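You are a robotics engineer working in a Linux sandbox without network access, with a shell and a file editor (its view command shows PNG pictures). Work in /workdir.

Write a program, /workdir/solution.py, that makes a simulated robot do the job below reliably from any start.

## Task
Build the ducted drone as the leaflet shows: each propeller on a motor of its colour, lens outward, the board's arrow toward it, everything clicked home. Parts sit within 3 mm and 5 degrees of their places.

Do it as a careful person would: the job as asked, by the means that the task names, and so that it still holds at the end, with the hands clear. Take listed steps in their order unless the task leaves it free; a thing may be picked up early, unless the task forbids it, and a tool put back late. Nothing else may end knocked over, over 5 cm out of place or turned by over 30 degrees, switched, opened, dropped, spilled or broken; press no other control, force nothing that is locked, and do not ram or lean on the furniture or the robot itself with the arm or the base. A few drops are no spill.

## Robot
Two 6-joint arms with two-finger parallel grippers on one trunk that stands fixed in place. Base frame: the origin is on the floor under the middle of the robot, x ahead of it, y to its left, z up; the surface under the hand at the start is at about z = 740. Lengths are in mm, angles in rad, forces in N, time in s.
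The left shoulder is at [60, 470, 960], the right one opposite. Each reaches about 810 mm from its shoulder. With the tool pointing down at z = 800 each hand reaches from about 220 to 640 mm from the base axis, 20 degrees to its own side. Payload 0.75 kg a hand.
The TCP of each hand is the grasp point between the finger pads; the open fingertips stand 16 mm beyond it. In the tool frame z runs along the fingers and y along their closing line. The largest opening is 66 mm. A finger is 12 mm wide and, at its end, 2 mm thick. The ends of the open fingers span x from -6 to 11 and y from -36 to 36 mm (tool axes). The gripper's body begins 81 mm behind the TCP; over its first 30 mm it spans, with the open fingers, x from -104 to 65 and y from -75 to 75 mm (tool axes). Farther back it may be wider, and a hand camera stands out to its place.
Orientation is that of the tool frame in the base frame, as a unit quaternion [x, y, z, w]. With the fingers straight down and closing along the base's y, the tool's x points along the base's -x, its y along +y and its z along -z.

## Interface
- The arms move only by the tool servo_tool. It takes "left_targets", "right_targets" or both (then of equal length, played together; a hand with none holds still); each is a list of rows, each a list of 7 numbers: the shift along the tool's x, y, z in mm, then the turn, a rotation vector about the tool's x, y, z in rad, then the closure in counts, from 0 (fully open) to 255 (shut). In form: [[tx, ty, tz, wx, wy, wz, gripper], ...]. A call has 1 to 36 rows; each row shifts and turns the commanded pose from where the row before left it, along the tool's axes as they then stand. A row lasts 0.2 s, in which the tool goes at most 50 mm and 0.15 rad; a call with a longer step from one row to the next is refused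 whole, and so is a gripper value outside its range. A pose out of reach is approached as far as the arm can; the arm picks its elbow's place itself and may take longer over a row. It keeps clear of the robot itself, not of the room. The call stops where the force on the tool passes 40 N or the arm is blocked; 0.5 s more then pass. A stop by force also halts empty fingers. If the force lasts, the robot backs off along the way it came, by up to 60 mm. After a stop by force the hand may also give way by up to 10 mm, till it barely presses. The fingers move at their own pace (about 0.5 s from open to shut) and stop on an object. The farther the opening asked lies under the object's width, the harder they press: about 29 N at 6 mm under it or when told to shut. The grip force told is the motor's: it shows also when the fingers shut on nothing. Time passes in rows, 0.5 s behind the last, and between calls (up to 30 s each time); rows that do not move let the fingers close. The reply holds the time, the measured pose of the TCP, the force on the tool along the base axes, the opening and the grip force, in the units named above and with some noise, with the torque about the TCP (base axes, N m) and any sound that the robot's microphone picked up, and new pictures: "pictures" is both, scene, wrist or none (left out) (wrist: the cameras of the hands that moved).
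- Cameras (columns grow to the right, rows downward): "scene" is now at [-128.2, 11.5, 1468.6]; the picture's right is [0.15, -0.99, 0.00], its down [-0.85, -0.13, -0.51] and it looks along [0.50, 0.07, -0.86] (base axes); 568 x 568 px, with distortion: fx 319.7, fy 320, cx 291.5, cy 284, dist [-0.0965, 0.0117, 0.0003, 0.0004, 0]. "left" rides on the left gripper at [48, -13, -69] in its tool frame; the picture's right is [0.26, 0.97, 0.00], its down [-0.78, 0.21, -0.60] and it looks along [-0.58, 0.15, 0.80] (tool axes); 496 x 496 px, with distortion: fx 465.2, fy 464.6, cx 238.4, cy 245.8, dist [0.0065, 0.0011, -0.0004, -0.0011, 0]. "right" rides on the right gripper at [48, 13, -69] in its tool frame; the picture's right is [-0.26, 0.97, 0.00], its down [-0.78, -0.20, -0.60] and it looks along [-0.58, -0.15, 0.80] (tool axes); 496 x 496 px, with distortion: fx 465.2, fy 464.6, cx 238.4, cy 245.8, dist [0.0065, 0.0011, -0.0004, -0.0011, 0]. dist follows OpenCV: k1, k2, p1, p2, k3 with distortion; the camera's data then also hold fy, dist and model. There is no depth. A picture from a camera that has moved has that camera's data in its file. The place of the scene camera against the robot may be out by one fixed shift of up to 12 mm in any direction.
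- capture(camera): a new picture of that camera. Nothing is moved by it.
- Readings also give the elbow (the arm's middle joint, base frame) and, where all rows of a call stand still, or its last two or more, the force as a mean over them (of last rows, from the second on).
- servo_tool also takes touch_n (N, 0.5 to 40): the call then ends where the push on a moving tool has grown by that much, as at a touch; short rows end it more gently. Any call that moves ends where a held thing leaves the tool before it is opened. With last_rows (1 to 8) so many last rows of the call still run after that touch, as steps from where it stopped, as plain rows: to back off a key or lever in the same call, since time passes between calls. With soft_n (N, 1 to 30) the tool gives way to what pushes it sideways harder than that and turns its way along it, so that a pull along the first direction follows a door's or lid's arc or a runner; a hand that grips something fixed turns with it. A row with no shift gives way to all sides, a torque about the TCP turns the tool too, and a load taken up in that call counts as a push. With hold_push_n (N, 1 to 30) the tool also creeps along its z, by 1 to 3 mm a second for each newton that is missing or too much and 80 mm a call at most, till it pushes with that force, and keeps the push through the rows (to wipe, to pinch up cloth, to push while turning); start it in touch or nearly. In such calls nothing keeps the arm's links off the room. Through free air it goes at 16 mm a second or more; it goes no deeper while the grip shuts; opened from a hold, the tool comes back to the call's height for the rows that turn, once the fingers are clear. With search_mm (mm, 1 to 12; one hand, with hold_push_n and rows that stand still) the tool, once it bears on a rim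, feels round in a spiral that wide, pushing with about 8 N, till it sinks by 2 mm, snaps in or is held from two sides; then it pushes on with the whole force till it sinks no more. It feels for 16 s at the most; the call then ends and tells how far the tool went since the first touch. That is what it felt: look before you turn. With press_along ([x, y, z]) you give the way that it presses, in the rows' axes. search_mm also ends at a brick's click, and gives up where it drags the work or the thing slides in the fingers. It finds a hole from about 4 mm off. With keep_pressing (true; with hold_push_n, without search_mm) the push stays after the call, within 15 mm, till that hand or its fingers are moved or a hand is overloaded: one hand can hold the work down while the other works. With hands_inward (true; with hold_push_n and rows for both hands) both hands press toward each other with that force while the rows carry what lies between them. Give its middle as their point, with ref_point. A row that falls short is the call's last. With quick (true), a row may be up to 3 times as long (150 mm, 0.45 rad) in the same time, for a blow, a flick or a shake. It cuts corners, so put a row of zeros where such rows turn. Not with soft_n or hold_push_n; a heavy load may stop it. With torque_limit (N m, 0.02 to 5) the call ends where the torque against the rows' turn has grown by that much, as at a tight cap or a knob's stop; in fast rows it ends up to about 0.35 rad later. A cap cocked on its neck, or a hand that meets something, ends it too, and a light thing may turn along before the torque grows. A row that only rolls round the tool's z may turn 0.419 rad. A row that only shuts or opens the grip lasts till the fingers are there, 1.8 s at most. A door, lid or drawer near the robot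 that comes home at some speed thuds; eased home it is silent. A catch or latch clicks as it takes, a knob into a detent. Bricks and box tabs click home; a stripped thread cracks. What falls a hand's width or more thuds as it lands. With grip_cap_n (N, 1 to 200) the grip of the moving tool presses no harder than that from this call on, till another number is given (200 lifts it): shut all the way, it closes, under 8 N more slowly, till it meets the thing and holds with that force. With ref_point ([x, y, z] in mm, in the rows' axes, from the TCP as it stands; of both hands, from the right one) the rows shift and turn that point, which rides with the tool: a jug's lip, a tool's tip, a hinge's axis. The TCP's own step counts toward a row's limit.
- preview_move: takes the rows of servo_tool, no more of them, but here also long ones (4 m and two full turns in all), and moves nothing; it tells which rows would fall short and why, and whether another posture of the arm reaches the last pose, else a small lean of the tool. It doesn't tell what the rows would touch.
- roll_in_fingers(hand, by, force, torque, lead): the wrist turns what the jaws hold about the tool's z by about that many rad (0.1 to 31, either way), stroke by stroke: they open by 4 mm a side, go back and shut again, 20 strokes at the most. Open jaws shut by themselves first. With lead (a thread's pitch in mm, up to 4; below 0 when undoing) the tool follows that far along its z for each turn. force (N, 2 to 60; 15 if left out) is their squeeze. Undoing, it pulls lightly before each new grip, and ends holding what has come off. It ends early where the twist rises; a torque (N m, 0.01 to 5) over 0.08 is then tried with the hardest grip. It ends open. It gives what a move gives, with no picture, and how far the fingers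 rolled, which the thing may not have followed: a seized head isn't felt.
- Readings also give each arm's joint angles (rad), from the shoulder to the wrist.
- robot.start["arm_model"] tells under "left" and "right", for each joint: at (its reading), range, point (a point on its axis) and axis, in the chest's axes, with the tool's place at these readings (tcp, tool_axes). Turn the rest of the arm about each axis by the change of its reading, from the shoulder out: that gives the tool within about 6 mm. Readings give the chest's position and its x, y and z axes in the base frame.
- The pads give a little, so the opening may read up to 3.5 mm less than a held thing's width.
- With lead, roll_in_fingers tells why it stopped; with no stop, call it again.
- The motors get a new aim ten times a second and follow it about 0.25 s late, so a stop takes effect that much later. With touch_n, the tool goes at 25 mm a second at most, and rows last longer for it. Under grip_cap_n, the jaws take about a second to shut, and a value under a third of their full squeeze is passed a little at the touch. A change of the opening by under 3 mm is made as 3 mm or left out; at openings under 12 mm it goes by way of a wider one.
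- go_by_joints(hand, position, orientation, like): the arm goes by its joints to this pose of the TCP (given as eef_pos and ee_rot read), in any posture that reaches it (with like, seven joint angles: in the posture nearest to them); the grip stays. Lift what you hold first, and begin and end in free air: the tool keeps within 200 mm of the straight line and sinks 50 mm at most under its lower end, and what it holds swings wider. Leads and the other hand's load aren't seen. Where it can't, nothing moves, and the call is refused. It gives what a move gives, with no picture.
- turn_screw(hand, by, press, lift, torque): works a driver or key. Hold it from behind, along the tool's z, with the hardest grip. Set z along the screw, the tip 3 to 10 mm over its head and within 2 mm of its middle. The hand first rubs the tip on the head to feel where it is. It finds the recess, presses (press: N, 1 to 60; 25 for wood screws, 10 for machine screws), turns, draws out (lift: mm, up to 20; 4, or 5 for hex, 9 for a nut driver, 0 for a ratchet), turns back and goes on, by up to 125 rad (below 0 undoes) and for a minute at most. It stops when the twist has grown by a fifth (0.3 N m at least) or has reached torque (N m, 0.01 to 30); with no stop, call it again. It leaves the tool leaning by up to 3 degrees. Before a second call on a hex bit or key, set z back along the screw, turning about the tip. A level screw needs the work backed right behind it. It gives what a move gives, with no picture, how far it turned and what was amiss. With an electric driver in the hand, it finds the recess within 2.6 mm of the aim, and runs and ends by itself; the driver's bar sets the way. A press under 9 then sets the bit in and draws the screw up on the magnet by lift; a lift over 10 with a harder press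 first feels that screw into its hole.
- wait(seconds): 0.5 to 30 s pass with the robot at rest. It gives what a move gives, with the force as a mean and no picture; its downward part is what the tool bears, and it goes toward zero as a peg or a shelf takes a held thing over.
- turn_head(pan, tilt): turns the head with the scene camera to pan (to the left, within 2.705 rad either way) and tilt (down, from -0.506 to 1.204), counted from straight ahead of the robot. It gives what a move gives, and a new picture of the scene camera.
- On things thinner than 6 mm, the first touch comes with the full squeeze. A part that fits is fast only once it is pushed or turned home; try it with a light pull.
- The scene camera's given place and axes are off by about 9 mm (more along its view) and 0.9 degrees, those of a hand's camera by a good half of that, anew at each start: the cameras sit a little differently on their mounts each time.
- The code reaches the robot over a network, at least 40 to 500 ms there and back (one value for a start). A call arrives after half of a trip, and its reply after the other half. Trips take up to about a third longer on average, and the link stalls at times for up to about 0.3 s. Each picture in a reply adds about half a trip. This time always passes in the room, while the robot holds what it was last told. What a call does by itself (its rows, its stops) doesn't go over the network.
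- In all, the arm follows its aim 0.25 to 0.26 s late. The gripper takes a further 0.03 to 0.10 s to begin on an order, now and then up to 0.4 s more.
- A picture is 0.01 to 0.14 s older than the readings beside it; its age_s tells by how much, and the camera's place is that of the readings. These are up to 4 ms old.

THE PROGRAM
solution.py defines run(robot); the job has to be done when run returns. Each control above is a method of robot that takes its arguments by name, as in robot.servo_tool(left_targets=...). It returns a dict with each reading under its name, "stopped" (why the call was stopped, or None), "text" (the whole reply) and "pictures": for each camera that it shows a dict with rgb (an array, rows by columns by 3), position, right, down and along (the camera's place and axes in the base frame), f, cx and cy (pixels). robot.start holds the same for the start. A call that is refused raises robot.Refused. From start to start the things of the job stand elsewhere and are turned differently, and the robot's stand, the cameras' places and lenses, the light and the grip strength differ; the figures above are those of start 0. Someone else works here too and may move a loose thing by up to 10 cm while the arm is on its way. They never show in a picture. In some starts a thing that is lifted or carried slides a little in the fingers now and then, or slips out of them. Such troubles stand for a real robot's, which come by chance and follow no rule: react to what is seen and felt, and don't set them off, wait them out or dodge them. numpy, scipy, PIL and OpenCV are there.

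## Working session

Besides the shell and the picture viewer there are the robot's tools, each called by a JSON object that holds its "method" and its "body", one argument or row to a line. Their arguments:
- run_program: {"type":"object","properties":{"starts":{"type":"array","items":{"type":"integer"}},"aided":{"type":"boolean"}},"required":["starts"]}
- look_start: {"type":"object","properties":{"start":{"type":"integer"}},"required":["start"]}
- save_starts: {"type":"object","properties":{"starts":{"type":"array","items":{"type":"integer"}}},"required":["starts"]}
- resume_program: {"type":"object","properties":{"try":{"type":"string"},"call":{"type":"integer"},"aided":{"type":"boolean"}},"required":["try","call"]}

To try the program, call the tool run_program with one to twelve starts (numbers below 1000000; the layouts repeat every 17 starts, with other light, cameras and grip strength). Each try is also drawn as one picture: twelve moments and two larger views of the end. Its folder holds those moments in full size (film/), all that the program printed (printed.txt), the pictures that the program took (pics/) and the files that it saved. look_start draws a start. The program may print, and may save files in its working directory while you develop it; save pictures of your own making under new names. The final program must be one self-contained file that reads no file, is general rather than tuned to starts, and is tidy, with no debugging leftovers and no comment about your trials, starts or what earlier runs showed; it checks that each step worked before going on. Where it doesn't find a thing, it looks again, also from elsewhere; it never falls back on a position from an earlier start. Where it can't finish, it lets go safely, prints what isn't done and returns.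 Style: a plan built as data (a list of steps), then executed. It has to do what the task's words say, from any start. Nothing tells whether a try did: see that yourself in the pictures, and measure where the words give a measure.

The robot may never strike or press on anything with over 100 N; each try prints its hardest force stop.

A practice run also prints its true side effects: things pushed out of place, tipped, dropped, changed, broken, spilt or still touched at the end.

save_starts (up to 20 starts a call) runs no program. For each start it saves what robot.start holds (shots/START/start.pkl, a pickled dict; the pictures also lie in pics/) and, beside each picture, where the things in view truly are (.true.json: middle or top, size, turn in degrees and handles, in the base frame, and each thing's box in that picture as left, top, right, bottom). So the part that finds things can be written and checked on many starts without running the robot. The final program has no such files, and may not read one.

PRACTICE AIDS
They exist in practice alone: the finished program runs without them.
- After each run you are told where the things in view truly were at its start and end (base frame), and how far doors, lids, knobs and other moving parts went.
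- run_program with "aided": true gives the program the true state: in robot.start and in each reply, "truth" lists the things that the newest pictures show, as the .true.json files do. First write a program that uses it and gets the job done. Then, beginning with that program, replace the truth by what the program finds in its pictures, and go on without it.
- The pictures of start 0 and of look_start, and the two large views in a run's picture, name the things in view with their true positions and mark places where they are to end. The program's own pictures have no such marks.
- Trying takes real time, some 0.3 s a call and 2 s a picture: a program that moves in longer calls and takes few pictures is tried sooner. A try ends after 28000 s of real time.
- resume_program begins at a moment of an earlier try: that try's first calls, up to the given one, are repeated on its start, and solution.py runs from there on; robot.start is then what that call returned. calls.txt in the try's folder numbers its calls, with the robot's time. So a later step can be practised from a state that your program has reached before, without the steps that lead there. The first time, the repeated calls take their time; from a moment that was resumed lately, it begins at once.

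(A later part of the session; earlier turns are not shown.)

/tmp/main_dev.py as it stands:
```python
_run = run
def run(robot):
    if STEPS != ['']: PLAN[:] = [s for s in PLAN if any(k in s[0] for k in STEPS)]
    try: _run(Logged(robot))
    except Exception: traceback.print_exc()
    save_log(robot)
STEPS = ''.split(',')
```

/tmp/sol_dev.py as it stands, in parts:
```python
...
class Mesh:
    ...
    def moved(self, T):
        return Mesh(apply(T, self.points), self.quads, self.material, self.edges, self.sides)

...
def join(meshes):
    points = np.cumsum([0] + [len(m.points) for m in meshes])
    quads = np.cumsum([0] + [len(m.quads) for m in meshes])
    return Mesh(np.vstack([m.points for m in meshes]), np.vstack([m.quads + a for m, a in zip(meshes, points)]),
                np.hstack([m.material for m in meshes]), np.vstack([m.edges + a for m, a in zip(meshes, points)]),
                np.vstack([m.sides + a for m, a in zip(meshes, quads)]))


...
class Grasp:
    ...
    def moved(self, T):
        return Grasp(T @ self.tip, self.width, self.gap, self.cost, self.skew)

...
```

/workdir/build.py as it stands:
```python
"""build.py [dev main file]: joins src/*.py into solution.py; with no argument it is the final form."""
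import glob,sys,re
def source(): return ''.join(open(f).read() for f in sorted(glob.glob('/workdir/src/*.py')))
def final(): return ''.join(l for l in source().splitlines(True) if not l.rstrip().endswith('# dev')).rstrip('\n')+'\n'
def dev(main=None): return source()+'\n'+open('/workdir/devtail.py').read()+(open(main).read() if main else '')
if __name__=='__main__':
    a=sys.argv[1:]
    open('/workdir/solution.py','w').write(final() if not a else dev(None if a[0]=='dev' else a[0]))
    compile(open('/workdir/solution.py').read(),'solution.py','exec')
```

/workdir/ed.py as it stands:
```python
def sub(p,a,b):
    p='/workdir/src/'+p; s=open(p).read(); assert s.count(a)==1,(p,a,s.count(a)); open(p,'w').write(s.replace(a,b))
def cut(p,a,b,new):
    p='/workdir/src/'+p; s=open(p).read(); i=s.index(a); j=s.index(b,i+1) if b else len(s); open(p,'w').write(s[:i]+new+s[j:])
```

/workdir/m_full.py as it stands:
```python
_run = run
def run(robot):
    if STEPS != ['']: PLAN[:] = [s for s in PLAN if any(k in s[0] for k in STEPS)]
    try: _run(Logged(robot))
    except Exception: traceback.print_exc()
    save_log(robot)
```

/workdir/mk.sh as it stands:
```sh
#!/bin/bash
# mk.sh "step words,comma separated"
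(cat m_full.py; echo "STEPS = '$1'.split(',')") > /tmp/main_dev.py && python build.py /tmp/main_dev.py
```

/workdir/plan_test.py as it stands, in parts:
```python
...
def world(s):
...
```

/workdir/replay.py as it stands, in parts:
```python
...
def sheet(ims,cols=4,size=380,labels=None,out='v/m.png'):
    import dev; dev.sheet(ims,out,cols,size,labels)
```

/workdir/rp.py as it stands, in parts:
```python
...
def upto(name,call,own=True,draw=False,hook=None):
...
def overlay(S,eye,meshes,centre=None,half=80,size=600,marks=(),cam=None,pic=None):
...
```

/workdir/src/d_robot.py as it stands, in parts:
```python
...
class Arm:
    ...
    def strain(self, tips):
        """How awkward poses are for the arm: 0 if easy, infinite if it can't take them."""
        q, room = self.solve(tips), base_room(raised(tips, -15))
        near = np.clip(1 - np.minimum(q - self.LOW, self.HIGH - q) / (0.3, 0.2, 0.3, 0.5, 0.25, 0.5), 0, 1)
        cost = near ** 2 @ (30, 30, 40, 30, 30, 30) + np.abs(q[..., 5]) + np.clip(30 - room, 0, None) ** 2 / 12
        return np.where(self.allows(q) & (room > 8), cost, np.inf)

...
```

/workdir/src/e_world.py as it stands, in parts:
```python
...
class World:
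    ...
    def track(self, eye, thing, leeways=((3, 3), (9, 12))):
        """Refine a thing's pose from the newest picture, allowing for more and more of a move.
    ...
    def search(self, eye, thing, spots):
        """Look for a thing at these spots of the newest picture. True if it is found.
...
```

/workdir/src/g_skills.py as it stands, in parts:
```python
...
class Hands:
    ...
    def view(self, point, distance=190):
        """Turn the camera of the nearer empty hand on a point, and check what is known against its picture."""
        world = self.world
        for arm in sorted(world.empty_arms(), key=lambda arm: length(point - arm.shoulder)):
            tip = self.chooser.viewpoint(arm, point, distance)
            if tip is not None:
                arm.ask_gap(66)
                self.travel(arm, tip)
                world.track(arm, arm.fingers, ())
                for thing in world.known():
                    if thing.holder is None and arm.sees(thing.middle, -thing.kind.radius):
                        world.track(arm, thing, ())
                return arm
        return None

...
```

```bash
cd /workdir && export OMP_NUM_THREADS=1 && grep "tray" runs/021_start45/notes.txt | awk '$1<=12' | cut -c1-170 | head -24; for r in runs/02[01]*; do echo $r $(grep "found.*parts tray" $r/notes.txt | head -1 | sed 's/.*share/share/; s/odd.*\] //'); done
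```

```text
  3      option head parts tray share 0.98 hits 84 odd 1.0 blur 8/3 [-0.45  0.79  1.94  5.2   1.54 13.38] (493.9 -275.0 728.2) yaw -2.0 tilt 0.7
  3      option head parts tray share 0.97 hits 88 odd 3.2 blur 8/3 [-0.44 -5.3  -6.63 12.39  3.75 11.95] (493.9 -275.0 728.1) yaw 177.9 tilt 0.6
  3      option head parts tray share 0.98 hits 84 odd 5.4 blur 8/3 [ -0.42   6.79  10.47 -12.79  -2.59  16.96] (494.2 -275.2 727.7) yaw -1.9 tilt 0.7
  3      option head parts tray share 0.52 hits 48 odd 4.9 blur 8/3 [  2.81  -3.39  -3.11 -10.64  12.08 -17.24] (503.4 -231.9 747.0) yaw 89.2 tilt 3.0
  3      option head parts tray share 0.56 hits 50 odd 19.3 blur 8/3 [  4.43   0.3    5.66 -62.96  10.46   6.73] (519.0 -243.8 728.5) yaw 90.6 tilt 5.4
  3    found head parts tray share 0.92 hits 79 odd 1.1 blur 8/3 [-0.47 -0.42  0.22  4.45 -1.08 15.57] (494.0 -275.1 728.0) yaw 178.0 tilt 0.7
  3      option head duct tray share 0.99 hits 90 odd 1.4 blur 7/3 [-0.15 -3.36 -4.18 -4.35 -7.12 10.96] (494.2 308.0 735.3) yaw 84.1 tilt 0.3
  3      option head duct tray share 0.99 hits 87 odd 1.3 blur 7/3 [-0.24  3.09  4.85 -3.77 -4.8   9.22] (494.1 307.9 735.3) yaw -5.7 tilt 0.4
  3      option head duct tray share 0.99 hits 87 odd 7.4 blur 7/3 [ -0.15  -9.88 -13.39 -12.58   4.35   2.26] (493.9 307.8 735.6) yaw 84.1 tilt 0.2
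  3      option head duct tray share 1.00 hits 87 odd 10.0 blur 7/3 [ -0.33   9.54  13.91 -17.64  16.02  -5.14] (494.7 308.2 734.7) yaw -5.6 tilt 0.5
  3      option head duct tray share 0.98 hits 84 odd 19.5 blur 7/3 [ -0.16 -16.22 -22.33  -4.06  -7.13  10.03] (493.5 307.6 736.1) yaw 83.9 tilt 0.2
  3    found head duct tray share 0.97 hits 87 odd 0.2 blur 7/3 [-0.12 -0.3   0.11 -2.19 -0.41  6.59] (494.4 308.2 734.9) yaw 84.2 tilt 0.3
  4    track right parts tray share 0.84 hits 112 odd 6.3 blur 63/21 [  1.04  -3.71   3.91 -30.57   1.1   16.91] (502.3 -307.5 727.0) yaw 172.8 tilt 1.9
  5    track right parts tray share 0.52 hits 98 odd 2.0 blur 6/1 [-0.58  0.15 -0.36 -0.87  0.19 -0.55] (500.8 -305.4 740.5) yaw 176.5 tilt 0.5
  6    track right parts tray share 0.43 hits 92 odd 9.1 blur 7/3 [-1.05  1.39 -0.14 -3.11 -0.59  1.85] (496.4 -313.9 738.2) yaw 178.4 tilt 1.5
  7    track right parts tray share 0.01 hits 1 odd 0.3 blur 6/3 [ 0.1   0.15 -0.09  0.72 -0.13  0.12] (491.8 -311.6 739.7) yaw 177.9 tilt 0.2
  8    track right parts tray share 0.64 hits 94 odd 2.4 blur 6/1 [ 0.33 -0.   -0.2  -1.84 -1.73  0.1 ] (487.8 -317.9 739.1) yaw 178.4 tilt 0.4
  9    track right parts tray share 0.38 hits 65 odd 7.2 blur 7/3 [-0.49 -0.06 -0.81 -3.86  0.54 -0.9 ] (489.5 -321.3 741.1) yaw 179.2 tilt 0.5
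 10    track right parts tray share 0.54 hits 81 odd 1.1 blur 7/1 [-0.04  0.22  0.    2.26  0.53 -0.85] (486.7 -315.5 740.7) yaw 178.6 tilt 0.2
 11    track right parts tray share 0.51 hits 64 odd 1.5 blur 5/1 [-0.09 -0.05  0.33 -0.08 -1.85  0.68] (485.6 -318.1 738.4) yaw 178.0 tilt 0.1
runs/020_start35 share 0.99 hits 102 (405.7 -181.9 734.3) yaw 172.3 tilt 0.5
runs/020_start36 share 0.93 hits 91 (389.5 -222.6 734.7) yaw 176.9 tilt 0.2
runs/020_start38 share 0.99 hits 97 (435.1 -293.6 742.6) yaw -0.8 tilt 0.9
runs/020_start40 share 0.98 hits 93 (441.4 -226.3 729.9) yaw 1.9 tilt 0.7
runs/020_start42 share 0.95 hits 87 (454.4 -259.0 725.7) yaw 179.9 tilt 0.6
runs/020_start43 share 1.00 hits 84 (432.5 -221.5 734.4) yaw 12.0 tilt 1.2
runs/020_start48 share 0.95 hits 86 (439.4 -249.6 738.4) yaw 0.0 tilt 0.7
runs/020_start49 share 1.00 hits 94 (457.1 -253.9 729.7) yaw -177.1 tilt 0.4
runs/021_start34 share 1.00 hits 84 (437.4 -202.6 758.6) yaw -0.3 tilt 0.8
runs/021_start37 share 0.99 hits 100 (473.2 -208.1 737.9) yaw 10.8 tilt 0.4
runs/021_start39 share 0.99 hits 97 (456.6 -351.6 743.3) yaw 179.5 tilt 0.6
runs/021_start41 share 0.92 hits 95 (481.9 -217.3 735.4) yaw 175.5 tilt 0.4
runs/021_start44 share 0.99 hits 84 (392.6 -255.8 736.9) yaw -180.0 tilt 0.1
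runs/021_start45 share 0.92 hits 79 (494.0 -275.1 728.0) yaw 178.0 tilt 0.7
runs/021_start46 share 0.95 hits 84 (459.3 -295.0 736.1) yaw 1.6 tilt 0.1
runs/021_start47 share 0.99 hits 92 (452.5 -192.9 744.6) yaw 0.6 tilt 0.7
runs/021_start50 share 1.00 hits 108 (405.7 -149.8 738.6) yaw -0.4 tilt 1.4
runs/021_start52 share 0.99 hits 93 (410.7 -183.8 737.4) yaw 171.7 tilt 0.6
runs/021_start60 share 1.00 hits 84 (457.8 -216.9 731.1) yaw 10.9 tilt 0.3
runs/021_start66 share 0.99 hits 99 (437.4 -267.2 748.3) yaw 2.6 tilt 1.1
```

```bash
cd /workdir && export OMP_NUM_THREADS=1 && cat > t19.py <<'EOF'
import glob,re,json,numpy as np
T={0:(442,-203,441,332),1:(403,-163,392,363),2:(396,-221,392,355),3:(493,-218,489,347),4:(436,-291,437,257),5:(453,-349,449,247),6:(435,-251,446,318),7:(487,-226,505,312),8:(450,-262,443,303),9:(450,-212,440,351),10:(400,-262,401,302),11:(494,-274,488,310),12:(450,-312,440,241),13:(450,-212,440,338),14:(450,-262,448,272),15:(444,-260,446,348),16:(400,-162,393,358)}
import sys
for f in sorted(sum((glob.glob('runs/%s_*/notes.txt'%a) for a in sys.argv[1:]),[])):
    n=int(re.search(r'start(\d+)',f).group(1))%17; o=[]
    for k,name in enumerate(('parts tray','duct tray')):
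        L=[re.search(r'^\s*(\d+).*track (?:left|right) %s share ([\d.]+) hits (\d+).*blur (\d+).*\(([-\d.]+) ([-\d.]+)'%name,l) for l in open(f)]
        L=[m for m in L if m]
        o.append(' '.join('%s:%s/%s(%d,%d)'%(m.group(1),m.group(2)[1:] if m.group(2)[0]=='0' else '1',m.group(4),float(m.group(5))-T[n][2*k],float(m.group(6))-T[n][2*k+1]) for m in L[:2]+L[2:][-1:]))
    print(f.split('/')[1][4:],' || '.join(o))
EOF
python t19.py 016 020 021; cat > t20.py <<'EOF'
import rp,replay,numpy as np
ims=[]
def hook(S,i):
    if i in (4,5,6):
        w=S.OPT['b'].world; t=w.trays[0]
        ims.append(rp.overlay(S,w.right,[t.mesh.moved(t.pose)],None,248,430))
rp.upto('021_start45',7,hook=hook); replay.sheet(ims,3,430,['4','5','6'])
EOF
python t20.py
```

```text
start17 4:.95/61(-2,3) 5:.98/10(-9,-5) 9:.83/4(0,1) || 
start18 4:.88/60(1,-5) 5:.97/5(1,9) 12:.89/4(2,10) || 
start20 4:.89/62(-3,2) 5:.82/11(1,-14) 10:.88/4(14,-5) || 
start24 5:.75/42(-14,-1) 6:.62/6(-12,-1) 8:.84/5(-1,-2) || 
start26 5:.85/43(1,0) 6:.98/6(0,-1) 11:.85/4(0,-2) || 
start27 6:.83/38(-4,-4) 7:.90/6(-3,1) 12:.83/4(8,-1) || 
start28 4:.77/64(-3,18) 5:.88/10(-4,4) 11:.84/4(2,7) || 
start29 5:.88/42(1,-3) 6:.93/5(0,-1) 9:.82/5(1,3) || 
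start31 5:.96/45(1,0) 6:.83/14(0,-1) 12:.85/4(-2,5) || 
start32 4:.98/60(-1,3) 5:.99/9(2,0) 94:.98/0(-2,-2) || 
start35 4:.88/63(1,-10) 5:.99/11(8,-3) 126:1/5(2,1) || 
start36 5:.95/39(-16,-13) 6:.83/8(2,0) 10:.87/4(9,-4) || 
start38 4:.78/62(-4,-3) 5:1/10(7,0) 12:.84/5(12,-4) || 
start40 4:.90/62(-2,0) 5:.94/5(3,12) 9:.88/5(5,6) || 
start42 4:.98/60(-2,8) 5:.99/9(3,-4) 11:.86/4(8,-2) || 
start43 6:.88/37(-6,-2) 7:.99/6(-6,2) 123:.98/3(-3,0) || 
start48 5:.97/43(0,1) 6:.92/11(-2,4) 328:1/4(1,1) || 
start49 4:.93/58(3,3) 5:.98/9(11,5) 11:.80/4(2,4) || 
start34 4:.97/65(-1,2) 5:.96/10(-4,0) 8:.86/5(2,1) || 
start37 4:.90/62(-11,1) 5:.97/5(-19,-4) 10:.35/5(1,1) || 
start39 4:.89/60(-5,-3) 5:.55/5(0,-8) 12:.86/5(-15,-7) || 
start41 6:.86/40(2,-14) 7:.73/6(1,1) 12:.85/4(0,-5) || 
start44 6:.84/39(-4,-1) 7:.88/7(-2,6) 12:.85/4(10,-4) || 
start45 4:.84/63(8,-33) 5:.52/6(6,-31) 105:.10/4(-15,-54) || 95:.00/10(-3,-46)
start46 6:.91/41(0,-1) 7:.97/5(0,5) 10:.85/5(0,10) || 318:.93/10(-13,8)
start47 6:.95/39(2,-9) 7:.86/6(3,-2) 12:.82/4(4,-6) || 
start50 5:.96/41(12,1) 7:.95/8(0,3) 10:.85/4(1,3) || 
start52 4:.84/63(3,-10) 5:.98/10(8,-2) 10:.85/4(3,1) || 
start60 5:.85/45(2,3) 6:.99/6(4,-6) 346:.91/5(-4,-4) || 
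start66 4:.98/59(-1,4) 5:.97/9(1,0) 11:.83/4(0,4) || 
```

View /workdir/v/m.png

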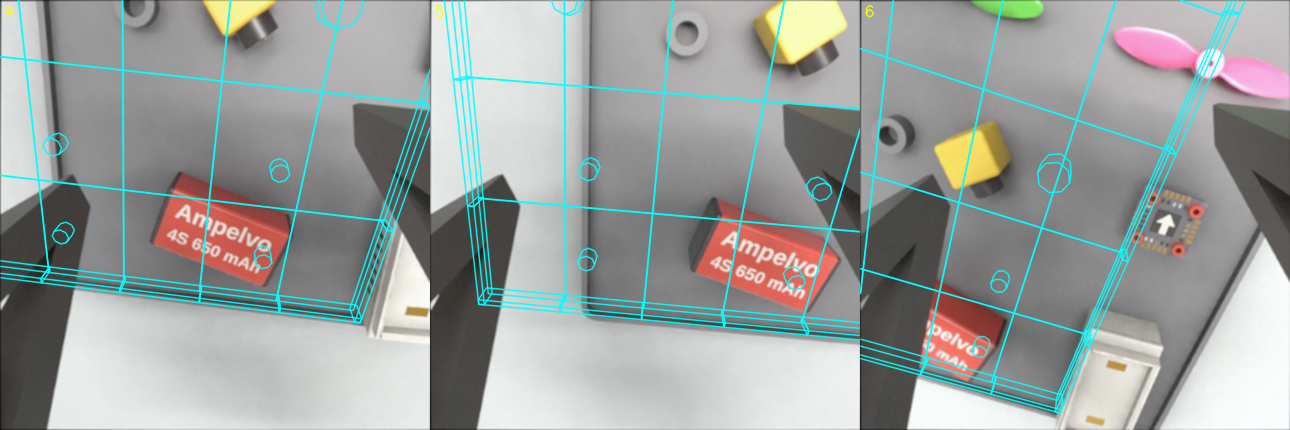

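```bash
cd /workdir && export OMP_NUM_THREADS=1 && cat > e1.py <<'EOF'
from ed import *
sub('g_skills.py','''                        world.track(arm, thing, ())
                return arm''','''                        world.track(arm, thing, [(2, 25)] if thing in world.trays else ())
                return arm''')
sub('d_robot.py','''(0.3, 0.2, 0.3, 0.5, 0.25, 0.5), 0, 1)
        cost = near ** 2 @ (30, 30, 40, 30, 30, 30)''','''(0.3, 0.2, 0.3, 0.5, 0.25, 0.5), 0, 1)
        stretched = np.clip(0.85 - q[..., 2], 0, None) ** 2 * 200
        cost = 30 * (near ** 2).sum(-1) + stretched''')
EOF
python e1.py; grep -n "stretched" -B3 -A3 src/d_robot.py; cat > t20.py <<'EOF'
import rp,replay,numpy as np
S,b=rp.upto('021_start45',7,own=False)
print('\n'.join(n[:170] for n in S.NOTES if 'track' in n and 'tray' in n))
EOF
python t20.py; cat plan_test.py | head -30; cat t4.py
```

```text
190-        """How awkward poses are for the arm: 0 if easy, infinite if it can't take them."""
191-        q, room = self.solve(tips), base_room(raised(tips, -15))
192-        near = np.clip(1 - np.minimum(q - self.LOW, self.HIGH - q) / (0.3, 0.2, 0.3, 0.5, 0.25, 0.5), 0, 1)
193:        stretched = np.clip(0.85 - q[..., 2], 0, None) ** 2 * 200
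194:        cost = 30 * (near ** 2).sum(-1) + stretched + np.abs(q[..., 5]) + np.clip(30 - room, 0, None) ** 2 / 12
195-        return np.where(self.allows(q) & (room > 8), cost, np.inf)
196-
197-    @property
  4    track right parts tray share 0.84 hits 112 odd 6.3 blur 63/21 [  1.04  -3.71   3.91 -30.57   1.1   16.91] (502.3 -307.5 727.0) yaw 172.8 tilt 1.9
  5    track right parts tray share 0.52 hits 98 odd 2.0 blur 6/1 [-0.58  0.15 -0.36 -0.87  0.19 -0.55] (500.8 -305.4 740.5) yaw 176.5 tilt 0.5
  5    track right parts tray share 0.96 hits 189 odd 5.4 blur 77/15 [ 0.06  0.93 -0.6  53.74  6.21 -1.  ] (505.5 -250.6 740.6) yaw 177.0 tilt 0.6
  6    track right parts tray share 0.91 hits 125 odd 15.4 blur 6/1 [-2.52  0.86 -0.64 -0.82 -2.66  1.83] (501.5 -254.7 737.1) yaw 178.9 tilt 2.5
  7    track right parts tray share 1.00 hits 148 odd 2.7 blur 5/3 [-0.5  -0.31  0.62  0.18  1.48 -0.02] (497.6 -259.4 740.2) yaw 178.3 tilt 0.5
import replay,pickle,numpy as np,lay,time,sys
S=replay.module()
EDGE={0:235,1:223,2:233,3:277,4:253,5:246,6:230,7:273,8:219,9:257,10:217,11:278,12:244,13:241,14:237,15:247,16:217}
def world(s):
    class R: start=pickle.load(open(f'shots/{s}/start.pkl','rb'))
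    w=S.World(R); T=lay.truth(s); w.edge=(0,EDGE[s])
    if not any(u['name']=='duct tray' for u in T): T.append(dict(name='duct tray',centre=list(np.mean([u['centre'] for u in T if u['name']=='duct'],0)),yaw=-92,foot_top_z=[740]))
    for t in w.things.values():
        key=t.name.rstrip(' 1234'); u=[u for u in T if u['name'].endswith(key)][0]; T.remove(u)
        P=S.flat(*u['centre'][:2],u['foot_top_z'][0],u['yaw']-(0 if 'prop' in key else 90))
        if key=='antenna': P=S.flat(*u['centre'],u['yaw']-90)@S.pose(S.ry(np.radians(85 if u['tilt']==90 else u['tilt'])))@S.flat(z=-27.5)
        if key=='nose camera': P=P@S.flat(-4)
        t.put(P,t.kind.doubt)
    w.orient_tray()
    return w
def lean(tr,P): return np.degrees(np.arccos(-(P@tr.grasp.tip)[2,2]))
if __name__=='__main__':
  for s in range(17):
    w=world(s); c=S.Chooser(w); t0=time.time(); tr,gain,block,swept=c.workplace(); print(s,S.NOTES[-1][14:],'lean %.0f'%lean(tr,tr.target),[b.name for b in block],'%.1fs'%(time.time()-t0))
    w.chassis.put(tr.target,S.spread(1,1)); C=tr.target; o=[]
    for b in block:
        poses,costs=c.rest_places(b,swept); t2=c.transfer(b,b.kind.holds,poses,costs); o.append('clear %.0f'%t2.cost); b.put(t2.target,S.spread(1,1))
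    mot=list(S.MOTORS)
    for n,seats in [('flight board',[S.flat(z=7)]),('nose camera',[S.flat(57,0,7)]),('canopy',[S.flat(0,0,7,d) for d in (0,180)]),('antenna',[S.flat(-56,0,7)])]+[(n,[S.flat(*m,19.7,d) for d in range(0,180,15)]) for n,m in zip(('pink propeller 1','green propeller 1','green propeller 2','pink propeller 2'),mot)]+[('duct %d'%(i+1),[S.flat(*m,7,d) for d in range(0,360,15)]) for i,m in enumerate(mot)]+[('battery',[S.flat(0,0,26,d) for d in (0,180)])]:
        t=w.things[n]; seats=[C@x for x in seats]
        tr=c.taking(t,seats); x=''
        if tr.cost>60:
            f,d=c.preparation(t,seats); x='[%.0f>%s %.0f/%.0f]'%(tr.cost,f.name[:3],d.cost,lean(d,f.pose) if d.arm else -1)
            if d.arm: f.put(d.target,S.spread(1,1)); tr=c.taking(t,seats)
        if n=='antenna' and tr.arm: tr=tr._replace(target=seats[0])
from plan_test import *
for s in range(17):
    w=world(s); c=S.Chooser(w); C=c.workplace()[0].target; w.chassis.put(C,S.spread(1,1))
    for n,T in ('nose camera',S.flat(57,0,7)),('canopy',S.flat(z=7)),('flight board',S.flat(z=7)): w.mount(w.things[n],T)
    t=w.things['antenna']; t0=time.time(); seats=C@np.array([S.flat(-56,0,7,d) for d in S.ROUND])
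    tr=c.taking(t,seats); giver=tr.arm; taker=w.left if giver is w.right else w.right
    t.put(giver.tip@S.inv(tr.grasp.tip),S.spread(1,1),giver); giver.gap=4; giver.grasp=tr.grasp
    aside=c.placing(t,*c.rest_places(t)).cost
    m=c.meeting(t,giver,taker,seats)
    t.put(taker.tip@S.inv(m.grasp.tip),S.spread(1,1),taker); taker.grasp=m.grasp; p=c.placing(t,seats)
    print(s,giver.side,'aside %.0f meet %.0f'%(aside,m.cost),S.describe(m.target),'lean %.0f place %.0f aside %.0f'%(lean(m,np.eye(4)),p.cost,c.placing(t,*c.rest_places(t)).cost),'%.1fs'%(time.time()-t0))
```

```bash
cd /workdir && export OMP_NUM_THREADS=1 && timeout 570 python plan_test.py 2>&1 | cut -c1-200
```

```text
0 (330.0 30.0 740.0) yaw 179.0 tilt 0.0 left cost 15 from 346 free 14 lean 0 [] 0.2s
     fli r3/0 | nos r2/0 | can r2/0 | ant r17/98 | pin r1/0 | gre r5/16 | gre r1/0 | pin r9/24 | duc l5/0 | duc l3/0 | duc l3/8 | duc l2/0 | bat r3/0 1.4s
1 (340.0 90.0 740.0) yaw -152.0 tilt 0.0 left cost 73 from 454 free 10 lean 0 [] 0.2s
     fli r19/24 | nos r12/0 | can r8/24 | ant l8/82 | pin r1/0 | gre l6/16 | gre r10/16 | pin l50/40 | duc l1/0 | duc l4/0 | duc l3/0 | duc l1/0 | bat r8/24 1.5s
2 (360.0 40.0 740.0) yaw -126.0 tilt 0.0 right cost 16 from 123 free 17 lean 0 [] 0.3s
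     fli r7/8 | nos r3/0 | can r4/8 | ant r2/90 | pin r1/0 | gre r1/0 | gre r9/24 | pin r17/24 | duc l3/8 | duc l2/0 | duc l3/0 | duc l1/0 | bat r2/8 1.4s
3 (380.0 0.0 740.0) yaw -84.0 tilt 0.0 left cost 15 from 809 free 7 lean 8 [] 0.2s
     fli r5/0 | nos[414>can 18/8] r5/8 | can r1/0 | ant r5/98 | pin r4/8 | gre r2/0 | gre r8/24 | pin r3/0 | duc l9/24 | duc l1/0 | duc l2/0 | duc l0/0 | bat r5/8 2.5s
4 (370.0 0.0 740.0) yaw -94.0 tilt 0.0 right cost 11 from 406 free 20 lean 0 [] 0.2s
     fli r2/0 | nos r2/0 | can[inf>can 44/24] r1/0 | ant r2/90 | pin r2/0 | gre r2/0 | gre r9/24 | pin r5/8 | duc l7/24 | duc l3/0 | duc l2/0 | duc l0/0 | bat r2/0 2.0s
5 (360.0 0.0 740.0) yaw 87.0 tilt 0.0 right cost 17 from 545 free 17 lean 0 [] 0.3s
     fli r3/0 | nos r13/24 | can r1/0 | ant r3/90 | pin r3/0 | gre r7/16 | gre r2/0 | pin r2/0 | duc l1/0 | duc l2/0 | duc l3/8 | duc l29/16 | bat r2/0 2.1s
6 (350.0 0.0 740.0) yaw -88.0 tilt 0.0 left cost 9 from 186 free 24 lean 0 [] 0.3s
     fli r2/0 | nos r3/0 | can r1/0 | ant r51/74 | pin r2/0 | gre r2/0 | gre r7/16 | pin r2/0 | duc l8/24 | duc l4/8 | duc l2/0 | duc l2/0 | bat r3/0 1.6s
7 (380.0 10.0 740.0) yaw 90.0 tilt 0.0 left cost 29 from 716 free 12 lean 0 [] 0.2s
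     fli r8/0 | nos r13/16 | can r5/16 | ant r1/90 | pin r3/8 | gre r8/24 | gre r1/0 | pin r3/8 | duc l0/0 | duc l2/0 | duc l0/0 | duc l35/24 | bat[inf>bat 68/40] r3/8 2.8s
8 (340.0 -20.0 740.0) yaw -107.0 tilt 0.0 left cost 7 from 240 free 17 lean 8 [] 0.3s
     fli r1/0 | nos r21/16 | can r53/32 | ant r0/90 | pin r2/0 | gre r4/0 | gre r4/8 | pin r2/0 | duc l7/24 | duc l4/8 | duc l2/8 | duc l2/0 | bat r0/0 1.3s
9 (350.0 10.0 740.0) yaw -178.0 tilt 0.0 left cost 15 from 677 free 12 lean 0 [] 0.2s
     fli r2/0 | nos r3/0 | can r3/0 | ant r2/90 | pin r1/0 | gre r3/8 | gre r2/0 | pin r8/24 | duc l3/0 | duc l1/0 | duc l5/8 | duc l2/0 | bat r26/40 1.3s
10 (320.0 10.0 740.0) yaw 177.0 tilt 0.0 left cost 11 from 143 free 24 lean 0 [] 0.3s
     fli r2/0 | nos r2/0 | can r2/0 | ant r3/90 | pin r1/0 | gre r3/8 | gre r1/0 | pin r26/16 | duc l6/8 | duc l3/0 | duc l4/8 | duc l0/0 | bat r19/16 1.3s
11 (380.0 -10.0 740.0) yaw -172.0 tilt 0.0 left cost 21 from 864 free 17 lean 8 [] 0.2s
     fli r2/0 | nos r3/0 | can r5/8 | ant r1/90 | pin r1/0 | gre r3/8 | gre r2/0 | pin r7/24 | duc l3/8 | duc l0/0 | duc l35/16 | duc l2/0 | bat r2/0 1.7s
12 (360.0 -10.0 740.0) yaw 90.0 tilt 0.0 right cost 18 from 319 free 17 lean 0 [] 0.2s
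     fli r3/0 | nos r10/16 | can r2/0 | ant r1/90 | pin r1/0 | gre r6/16 | gre r2/0 | pin r2/0 | duc l2/0 | duc l2/0 | duc l3/8 | duc l38/24 | bat r22/40 1.9s
13 (350.0 20.0 740.0) yaw -89.0 tilt 0.0 left cost 13 from 662 free 14 lean 0 [] 0.3s
     fli r3/0 | nos r2/0 | can r2/0 | ant r31/90 | pin r2/0 | gre r2/0 | gre r10/24 | pin r4/8 | duc l2/0 | duc l3/0 | duc l2/0 | duc l2/0 | bat r34/40 1.5s
14 (340.0 10.0 740.0) yaw -174.0 tilt 0.0 right cost 13 from 188 free 22 lean 0 [] 0.2s
     fli r2/0 | nos r3/0 | can r2/0 | ant r1/90 | pin r1/0 | gre r3/8 | gre r1/0 | pin r9/24 | duc l4/8 | duc l3/0 | duc l3/8 | duc l2/0 | bat r10/32 1.4s
15 (370.0 0.0 740.0) yaw 73.0 tilt 0.0 left cost 18 from 350 free 20 lean 0 [] 0.3s
     fli r3/0 | nos r29/24 | can[inf>can 43/24] r0/0 | ant r3/90 | pin r3/8 | gre r6/16 | gre r2/0 | pin r2/0 | duc l0/0 | duc l2/0 | duc l4/8 | duc l21/16 | bat r1/0 2.7s
16 (310.0 70.0 740.0) yaw -173.0 tilt 0.0 left cost 41 from 481 free 10 lean 0 [] 0.2s
     fli r10/8 | nos[inf>nos 39/16] r7/0 | can r6/16 | ant r0/90 | pin r1/0 | gre l7/16 | gre r2/0 | pin r18/32 | duc l3/0 | duc l3/0 | duc l3/0 | duc l2/0 | bat r25/32 1.9s
```

```bash
cd /workdir && ./mk.sh ""
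```

```text
(no output)
```

{"method": "run_program", "body": {
  "starts": [62,56,63,58,59,54,55,57]
}}

```text
start 62: the program ran to its end; ended at 796 s after 335 calls; force stops 0; side effects: none; picture: runs/022_start62/film.png
truly, at the start (base frame, mm): ducted drone chassis middle [568.0, 27.0, 753.0], turned -82.0 degrees; flight board middle [500.0, -213.0, 756.0], turned -92.0 degrees; duct middle [435.0, 375.0, 757.0], turned -96.0 degrees; small green propeller middle [384.0, -219.0, 758.0], turned -92.0 degrees; duct middle [548.0, 382.0, 757.0], turned 7.0 degrees; small pink propeller middle [432.0, -220.0, 758.0], turned -92.0 degrees; duct middle [424.0, 257.0, 757.0], turned -96.0 degrees; small pink propeller middle [381.0, -323.0, 758.0], turned -92.0 degrees; duct middle [541.0, 246.0, 757.0], turned -96.0 degrees; small green propeller middle [429.0, -324.0, 758.0], turned -92.0 degrees; nose camera middle [495.0, -300.0, 758.0], turned 125.0 degrees; tail antenna middle [429.0, -139.0, 748.0], turned -83.0 degrees; canopy middle [599.0, -211.0, 758.0], turned 91.0 degrees; clip-in battery middle [588.0, -303.0, 757.0], turned -19.0 degrees; small parts tray middle [494.0, -274.0, 749.0], turned -92.0 degrees; duct tray middle [488.0, 310.0, 745.0], turned -96.0 degrees
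truly, at the end (base frame, mm): ducted drone chassis middle [376.0, -8.0, 753.0], turned -83.0 degrees; duct middle [430.0, -67.0, 759.0], turned -180.0 degrees; small green propeller middle [430.0, -67.0, 764.0], turned -128.0 degrees; duct middle [337.0, -78.0, 759.0], turned -97.0 degrees; small pink propeller middle [337.0, -78.0, 764.0], turned -128.0 degrees; duct middle [415.0, 61.0, 759.0], turned 165.0 degrees; small pink propeller middle [415.0, 61.0, 764.0], turned -129.0 degrees; duct middle [322.0, 49.0, 759.0], turned -119.0 degrees; small green propeller middle [322.0, 49.0, 764.0], turned -113.0 degrees; nose camera middle [315.0, -16.0, 760.0], turned -83.0 degrees; tail antenna middle [431.0, -2.0, 775.0], turned 0.0 degrees; canopy middle [376.0, -9.0, 760.0], turned 97.0 degrees; clip-in battery middle [376.0, -9.0, 778.0], turned -83.0 degrees; duct tray middle [488.0, 310.0, 745.0], turned -96.0 degrees; small parts tray middle [493.0, -274.0, 749.0], turned -92.0 degrees
The drone is built.

start 56: the program ran to its end; ended at 799 s after 328 calls; force stops 0; side effects: none; picture: runs/022_start56/film.png
truly, at the start (base frame, mm): ducted drone chassis middle [510.0, -33.0, 753.0], turned -153.0 degrees; flight board middle [458.0, -287.0, 756.0], turned -91.0 degrees; duct middle [394.0, 311.0, 757.0], turned -95.0 degrees; small green propeller middle [342.0, -295.0, 758.0], turned -91.0 degrees; duct middle [512.0, 301.0, 757.0], turned -95.0 degrees; small pink propeller middle [390.0, -296.0, 758.0], turned -91.0 degrees; duct middle [385.0, 193.0, 757.0], turned -95.0 degrees; small pink propeller middle [341.0, -399.0, 758.0], turned -91.0 degrees; duct middle [503.0, 184.0, 757.0], turned -95.0 degrees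; small green propeller middle [389.0, -400.0, 758.0], turned -91.0 degrees; nose camera middle [476.0, -346.0, 758.0], turned -79.0 degrees; tail antenna middle [278.0, -259.0, 748.0], turned -174.0 degrees; canopy middle [538.0, -303.0, 758.0], turned -91.0 degrees; clip-in battery middle [562.0, -366.0, 757.0], turned 139.0 degrees; small parts tray middle [453.0, -349.0, 749.0], turned -91.0 degrees; duct tray middle [449.0, 247.0, 745.0], turned -95.0 degrees
truly, at the end (base frame, mm): ducted drone chassis middle [349.0, 4.0, 753.0], turned 177.0 degrees; duct middle [282.0, -40.0, 759.0], turned 144.0 degrees; small green propeller middle [282.0, -40.0, 764.0], turned -123.0 degrees; duct middle [287.0, 54.0, 759.0], turned -68.0 degrees; small pink propeller middle [410.0, -46.0, 764.0], turned -139.0 degrees; duct middle [410.0, -46.0, 759.0], turned 157.0 degrees; small pink propeller middle [287.0, 54.0, 764.0], turned -124.0 degrees; duct middle [415.0, 48.0, 759.0], turned 171.0 degrees; small green propeller middle [415.0, 48.0, 764.0], turned -122.0 degrees; nose camera middle [351.0, 65.0, 760.0], turned 177.0 degrees; tail antenna middle [346.0, -52.0, 775.0], turned -90.0 degrees; canopy middle [348.0, 4.0, 760.0], turned -3.0 degrees; clip-in battery middle [348.0, 4.0, 778.0], turned 177.0 degrees; small parts tray middle [453.0, -350.0, 749.0], turned -91.0 degrees; duct tray middle [449.0, 247.0, 745.0], turned -95.0 degrees
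The drone is built.

start 63: the program ran to its end; ended at 817 s after 338 calls; force stops 0; side effects: none; picture: runs/022_start63/film.png
truly, at the start (base frame, mm): ducted drone chassis middle [499.0, -38.0, 753.0], turned 180.0 degrees; flight board middle [454.0, -250.0, 756.0], turned -90.0 degrees; duct middle [367.0, 283.0, 757.0], turned -75.0 degrees; small green propeller middle [338.0, -260.0, 758.0], turned -90.0 degrees; duct middle [482.0, 313.0, 757.0], turned -75.0 degrees; small pink propeller middle [386.0, -260.0, 758.0], turned -90.0 degrees; duct middle [398.0, 169.0, 757.0], turned -75.0 degrees; small pink propeller middle [338.0, -364.0, 758.0], turned -90.0 degrees; duct middle [512.0, 199.0, 757.0], turned -75.0 degrees; small green propeller middle [386.0, -364.0, 758.0], turned -90.0 degrees; nose camera middle [502.0, -310.0, 758.0], turned -69.0 degrees; tail antenna middle [512.0, -437.0, 748.0], turned -97.0 degrees; canopy middle [537.0, -245.0, 758.0], turned 77.0 degrees; clip-in battery middle [660.0, -268.0, 752.0], turned -15.0 degrees; small parts tray middle [450.0, -312.0, 749.0], turned -90.0 degrees; duct tray middle [440.0, 241.0, 745.0], turned -75.0 degrees
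truly, at the end (base frame, mm): ducted drone chassis middle [360.0, -8.0, 753.0], turned 179.0 degrees; duct middle [296.0, 40.0, 759.0], turned -34.0 degrees; small green propeller middle [295.0, -54.0, 764.0], turned -121.0 degrees; duct middle [295.0, -54.0, 759.0], turned 179.0 degrees; small pink propeller middle [296.0, 40.0, 764.0], turned -123.0 degrees; duct middle [424.0, 37.0, 759.0], turned -170.0 degrees; small pink propeller middle [423.0, -57.0, 764.0], turned -122.0 degrees; duct middle [423.0, -57.0, 759.0], turned 114.0 degrees; small green propeller middle [424.0, 37.0, 764.0], turned -122.0 degrees; nose camera middle [360.0, 52.0, 760.0], turned 180.0 degrees; tail antenna middle [358.0, -64.0, 775.0], turned -20.0 degrees; canopy middle [359.0, -8.0, 760.0], turned 179.0 degrees; clip-in battery middle [359.0, -9.0, 778.0], turned -1.0 degrees; small parts tray middle [450.0, -312.0, 749.0], turned -90.0 degrees; duct tray middle [440.0, 241.0, 745.0], turned -75.0 degrees
54 Setback on the way to fit the canopy: the canopy is not where it was
The drone is built.

start 58: the program ran to its end; ended at 973 s after 346 calls; force stops 0; side effects: none; picture: runs/022_start58/film.png
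truly, at the start (base frame, mm): ducted drone chassis middle [537.0, 36.0, 753.0], turned 180.0 degrees; flight board middle [496.0, -164.0, 756.0], turned -95.0 degrees; duct middle [428.0, 390.0, 757.0], turned 172.0 degrees; small green propeller middle [380.0, -164.0, 758.0], turned -95.0 degrees; duct middle [548.0, 373.0, 757.0], turned -100.0 degrees; small pink propeller middle [427.0, -168.0, 758.0], turned -95.0 degrees; duct middle [445.0, 255.0, 757.0], turned -92.0 degrees; small pink propeller middle [370.0, -268.0, 758.0], turned -95.0 degrees; duct middle [563.0, 251.0, 757.0], turned -92.0 degrees; small green propeller middle [418.0, -272.0, 758.0], turned -95.0 degrees; nose camera middle [486.0, -230.0, 758.0], turned -95.0 degrees; tail antenna middle [482.0, -92.0, 748.0], turned -81.0 degrees; canopy middle [574.0, -150.0, 758.0], turned 90.0 degrees; clip-in battery middle [671.0, -134.0, 752.0], turned -15.0 degrees; small parts tray middle [487.0, -226.0, 749.0], turned -95.0 degrees; duct tray middle [505.0, 312.0, 745.0], turned -92.0 degrees
truly, at the end (base frame, mm): ducted drone chassis middle [389.0, 15.0, 753.0], turned -179.0 degrees; duct middle [326.0, -33.0, 759.0], turned 102.0 degrees; small green propeller middle [326.0, -33.0, 764.0], turned -119.0 degrees; duct middle [323.0, 61.0, 759.0], turned -129.0 degrees; small pink propeller middle [453.0, -30.0, 764.0], turned -135.0 degrees; duct middle [453.0, -30.0, 759.0], turned 42.0 degrees; small pink propeller middle [323.0, 61.0, 764.0], turned -120.0 degrees; duct middle [451.0, 64.0, 759.0], turned 167.0 degrees; small green propeller middle [451.0, 64.0, 764.0], turned -119.0 degrees; nose camera middle [387.0, 76.0, 760.0], turned -179.0 degrees; tail antenna middle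 [390.0, -41.0, 775.0], turned -80.0 degrees; canopy middle [388.0, 15.0, 760.0], turned -179.0 degrees; clip-in battery middle [388.0, 15.0, 778.0], turned 0.0 degrees; duct tray middle [504.0, 312.0, 745.0], turned -91.0 degrees; small parts tray middle [486.0, -227.0, 749.0], turned -94.0 degrees
The drone is built.

start 59: the program ran to its end; ended at 904 s after 357 calls; force stops 0; side effects: none; picture: runs/022_start59/film.png
truly, at the start (base frame, mm): ducted drone chassis middle [516.0, 8.0, 753.0], turned -17.0 degrees; flight board middle [454.0, -200.0, 756.0], turned -90.0 degrees; duct middle [361.0, 354.0, 757.0], turned 97.0 degrees; small green propeller middle [338.0, -210.0, 758.0], turned -90.0 degrees; duct middle [497.0, 366.0, 757.0], turned -86.0 degrees; small pink propeller middle [386.0, -210.0, 758.0], turned -90.0 degrees; duct middle [388.0, 240.0, 757.0], turned -86.0 degrees; small pink propeller middle [338.0, -314.0, 758.0], turned -90.0 degrees; duct middle [506.0, 249.0, 757.0], turned -86.0 degrees; small green propeller middle [386.0, -314.0, 758.0], turned -90.0 degrees; nose camera middle [295.0, -353.0, 754.0], turned 99.0 degrees; tail antenna middle [363.0, -388.0, 748.0], turned -94.0 degrees; canopy middle [666.0, -198.0, 753.0], turned 151.0 degrees; clip-in battery middle [522.0, -317.0, 757.0], turned -68.0 degrees; small parts tray middle [450.0, -262.0, 749.0], turned -90.0 degrees; duct tray middle [443.0, 303.0, 745.0], turned -86.0 degrees
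truly, at the end (base frame, mm): ducted drone chassis middle [358.0, -3.0, 753.0], turned -18.0 degrees; duct middle [434.0, 21.0, 759.0], turned -29.0 degrees; small green propeller middle [434.0, 21.0, 764.0], turned -138.0 degrees; duct middle [404.0, -68.0, 759.0], turned 81.0 degrees; small pink propeller middle [404.0, -68.0, 764.0], turned -140.0 degrees; duct middle [312.0, 61.0, 759.0], turned -116.0 degrees; small pink propeller middle [312.0, 61.0, 764.0], turned -125.0 degrees; duct middle [282.0, -28.0, 759.0], turned 119.0 degrees; small green propeller middle [282.0, -28.0, 764.0], turned -122.0 degrees; nose camera middle [339.0, -61.0, 760.0], turned -18.0 degrees; tail antenna middle [376.0, 50.0, 775.0], turned -56.0 degrees; canopy middle [358.0, -3.0, 760.0], turned 162.0 degrees; clip-in battery middle [358.0, -3.0, 778.0], turned -18.0 degrees; duct tray middle [443.0, 303.0, 745.0], turned -86.0 degrees; small parts tray middle [449.0, -262.0, 749.0], turned -90.0 degrees
The drone is built.

start 54: the program ran to its end; ended at 1011 s after 384 calls; force stops 0; side effects: none; picture: runs/022_start54/film.png
truly, at the start (base frame, mm): ducted drone chassis middle [553.0, 49.0, 753.0], turned 21.0 degrees; flight board middle [485.0, -156.0, 756.0], turned -79.0 degrees; duct middle [436.0, 411.0, 757.0], turned -95.0 degrees; small green propeller middle [373.0, -187.0, 758.0], turned -79.0 degrees; duct middle [553.0, 400.0, 757.0], turned -95.0 degrees; small pink propeller middle [420.0, -178.0, 758.0], turned -79.0 degrees; duct middle [438.0, 286.0, 757.0], turned -100.0 degrees; small pink propeller middle [392.0, -289.0, 758.0], turned -79.0 degrees; duct middle [542.0, 283.0, 757.0], turned -95.0 degrees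; small green propeller middle [439.0, -281.0, 758.0], turned -79.0 degrees; nose camera middle [527.0, -117.0, 758.0], turned 107.0 degrees; tail antenna middle [469.0, -111.0, 754.0], turned 51.0 degrees; canopy middle [566.0, -155.0, 758.0], turned -79.0 degrees; clip-in battery middle [613.0, -266.0, 757.0], turned -125.0 degrees; small parts tray middle [493.0, -218.0, 749.0], turned -79.0 degrees
truly, at the end (base frame, mm): ducted drone chassis middle [389.0, -4.0, 753.0], turned 6.0 degrees; duct middle [331.0, -57.0, 759.0], turned 150.0 degrees; small green propeller middle [449.0, 49.0, 764.0], turned -129.0 degrees; duct middle [458.0, -44.0, 759.0], turned 111.0 degrees; small pink propeller middle [458.0, -44.0, 764.0], turned -130.0 degrees; duct middle [449.0, 49.0, 759.0], turned 158.0 degrees; small pink propeller middle [321.0, 36.0, 764.0], turned -116.0 degrees; duct middle [321.0, 36.0, 759.0], turned -135.0 degrees; small green propeller middle [331.0, -57.0, 764.0], turned -129.0 degrees; nose camera middle [396.0, -64.0, 760.0], turned 5.0 degrees; tail antenna middle [384.0, 52.0, 775.0], turned -156.0 degrees; canopy middle [390.0, -4.0, 760.0], turned 6.0 degrees; clip-in battery middle [390.0, -4.0, 779.0], turned 7.0 degrees; duct tray middle [489.0, 347.0, 745.0], turned -95.0 degrees; small parts tray middle [490.0, -219.0, 749.0], turned -80.0 degrees
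252 Setback on the way to fit duct 2: the duct 2 is not where it was
The drone is built.

start 55: the program ran to its end; ended at 1021 s after 386 calls; force stops 0; side effects: none; picture: runs/022_start55/film.png
truly, at the start (base frame, mm): ducted drone chassis middle [519.0, -21.0, 753.0], turned 26.0 degrees; flight board middle [441.0, -230.0, 756.0], turned -91.0 degrees; duct middle [361.0, 316.0, 757.0], turned 38.0 degrees; small green propeller middle [325.0, -238.0, 758.0], turned -91.0 degrees; duct middle [495.0, 318.0, 757.0], turned -89.0 degrees; small pink propeller middle [373.0, -239.0, 758.0], turned -91.0 degrees; duct middle [379.0, 197.0, 757.0], turned -89.0 degrees; small pink propeller middle [324.0, -342.0, 758.0], turned -91.0 degrees; duct middle [497.0, 200.0, 757.0], turned -89.0 degrees; small green propeller middle [372.0, -343.0, 758.0], turned -91.0 degrees; nose camera middle [478.0, -295.0, 758.0], turned -31.0 degrees; tail antenna middle [382.0, -411.0, 752.0], turned -72.0 degrees; canopy middle [641.0, -245.0, 753.0], turned -173.0 degrees; clip-in battery middle [529.0, -275.0, 757.0], turned -1.0 degrees; small parts tray middle [437.0, -291.0, 749.0], turned -91.0 degrees; duct tray middle [437.0, 257.0, 745.0], turned -89.0 degrees
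truly, at the end (base frame, mm): ducted drone chassis middle [354.0, -10.0, 753.0], turned -6.0 degrees; duct middle [423.0, 30.0, 759.0], turned -72.0 degrees; small green propeller middle [423.0, 30.0, 764.0], turned -125.0 degrees; duct middle [413.0, -63.0, 759.0], turned 113.0 degrees; small pink propeller middle [413.0, -63.0, 764.0], turned -127.0 degrees; duct middle [296.0, 44.0, 759.0], turned -110.0 degrees; small pink propeller middle [296.0, 44.0, 764.0], turned -128.0 degrees; duct middle [286.0, -50.0, 759.0], turned -162.0 degrees; small green propeller middle [286.0, -50.0, 764.0], turned -125.0 degrees; nose camera middle [348.0, -70.0, 760.0], turned -6.0 degrees; tail antenna middle [360.0, 46.0, 775.0], turned 162.0 degrees; canopy middle [354.0, -10.0, 760.0], turned 174.0 degrees; clip-in battery middle [354.0, -10.0, 778.0], turned -6.0 degrees; small parts tray middle [437.0, -291.0, 749.0], turned -91.0 degrees; duct tray middle [437.0, 257.0, 745.0], turned -89.0 degrees
64 Setback on the way to fit the canopy: the right arm was stopped: stopped in row 5 (right hand): the held thing left the tool; the commanded pose is now the measured one
268 Setback on the way to fit duct 2: the duct 2 is not in its seat
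The drone is built.

start 57: the program ran to its end; ended at 841 s after 340 calls; force stops 0; side effects: none; picture: runs/022_start57/film.png
truly, at the start (base frame, mm): ducted drone chassis middle [479.0, 36.0, 753.0], turned 2.0 degrees; flight board middle [437.0, -189.0, 756.0], turned -88.0 degrees; duct middle [383.0, 373.0, 757.0], turned -86.0 degrees; small green propeller middle [322.0, -202.0, 758.0], turned -88.0 degrees; duct middle [501.0, 381.0, 757.0], turned -86.0 degrees; small pink propeller middle [370.0, -200.0, 758.0], turned -88.0 degrees; duct middle [391.0, 256.0, 757.0], turned -86.0 degrees; small pink propeller middle [325.0, -306.0, 758.0], turned -88.0 degrees; duct middle [509.0, 263.0, 757.0], turned -86.0 degrees; small green propeller middle [373.0, -304.0, 758.0], turned -88.0 degrees; nose camera middle [457.0, -273.0, 758.0], turned 180.0 degrees; tail antenna middle [289.0, -329.0, 753.0], turned -179.0 degrees; canopy middle [518.0, -201.0, 758.0], turned -88.0 degrees; clip-in battery middle [548.0, -273.0, 757.0], turned 35.0 degrees; small parts tray middle [435.0, -251.0, 749.0], turned -88.0 degrees; duct tray middle [446.0, 318.0, 745.0], turned -86.0 degrees
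truly, at the end (base frame, mm): ducted drone chassis middle [361.0, 2.0, 753.0], turned 2.0 degrees; duct middle [424.0, 52.0, 759.0], turned 172.0 degrees; small green propeller middle [424.0, 52.0, 764.0], turned -131.0 degrees; duct middle [428.0, -42.0, 759.0], turned 106.0 degrees; small pink propeller middle [296.0, 46.0, 764.0], turned -149.0 degrees; duct middle [296.0, 46.0, 759.0], turned -70.0 degrees; small pink propeller middle [428.0, -42.0, 764.0], turned -134.0 degrees; duct middle [300.0, -48.0, 759.0], turned 125.0 degrees; small green propeller middle [300.0, -48.0, 764.0], turned -117.0 degrees; nose camera middle [364.0, -59.0, 760.0], turned 3.0 degrees; tail antenna middle [359.0, 58.0, 775.0], turned 113.0 degrees; canopy middle [362.0, 2.0, 760.0], turned 3.0 degrees; clip-in battery middle [362.0, 2.0, 779.0], turned -178.0 degrees; duct tray middle [446.0, 318.0, 745.0], turned -86.0 degrees; small parts tray middle [435.0, -251.0, 749.0], turned -88.0 degrees
The drone is built.
```

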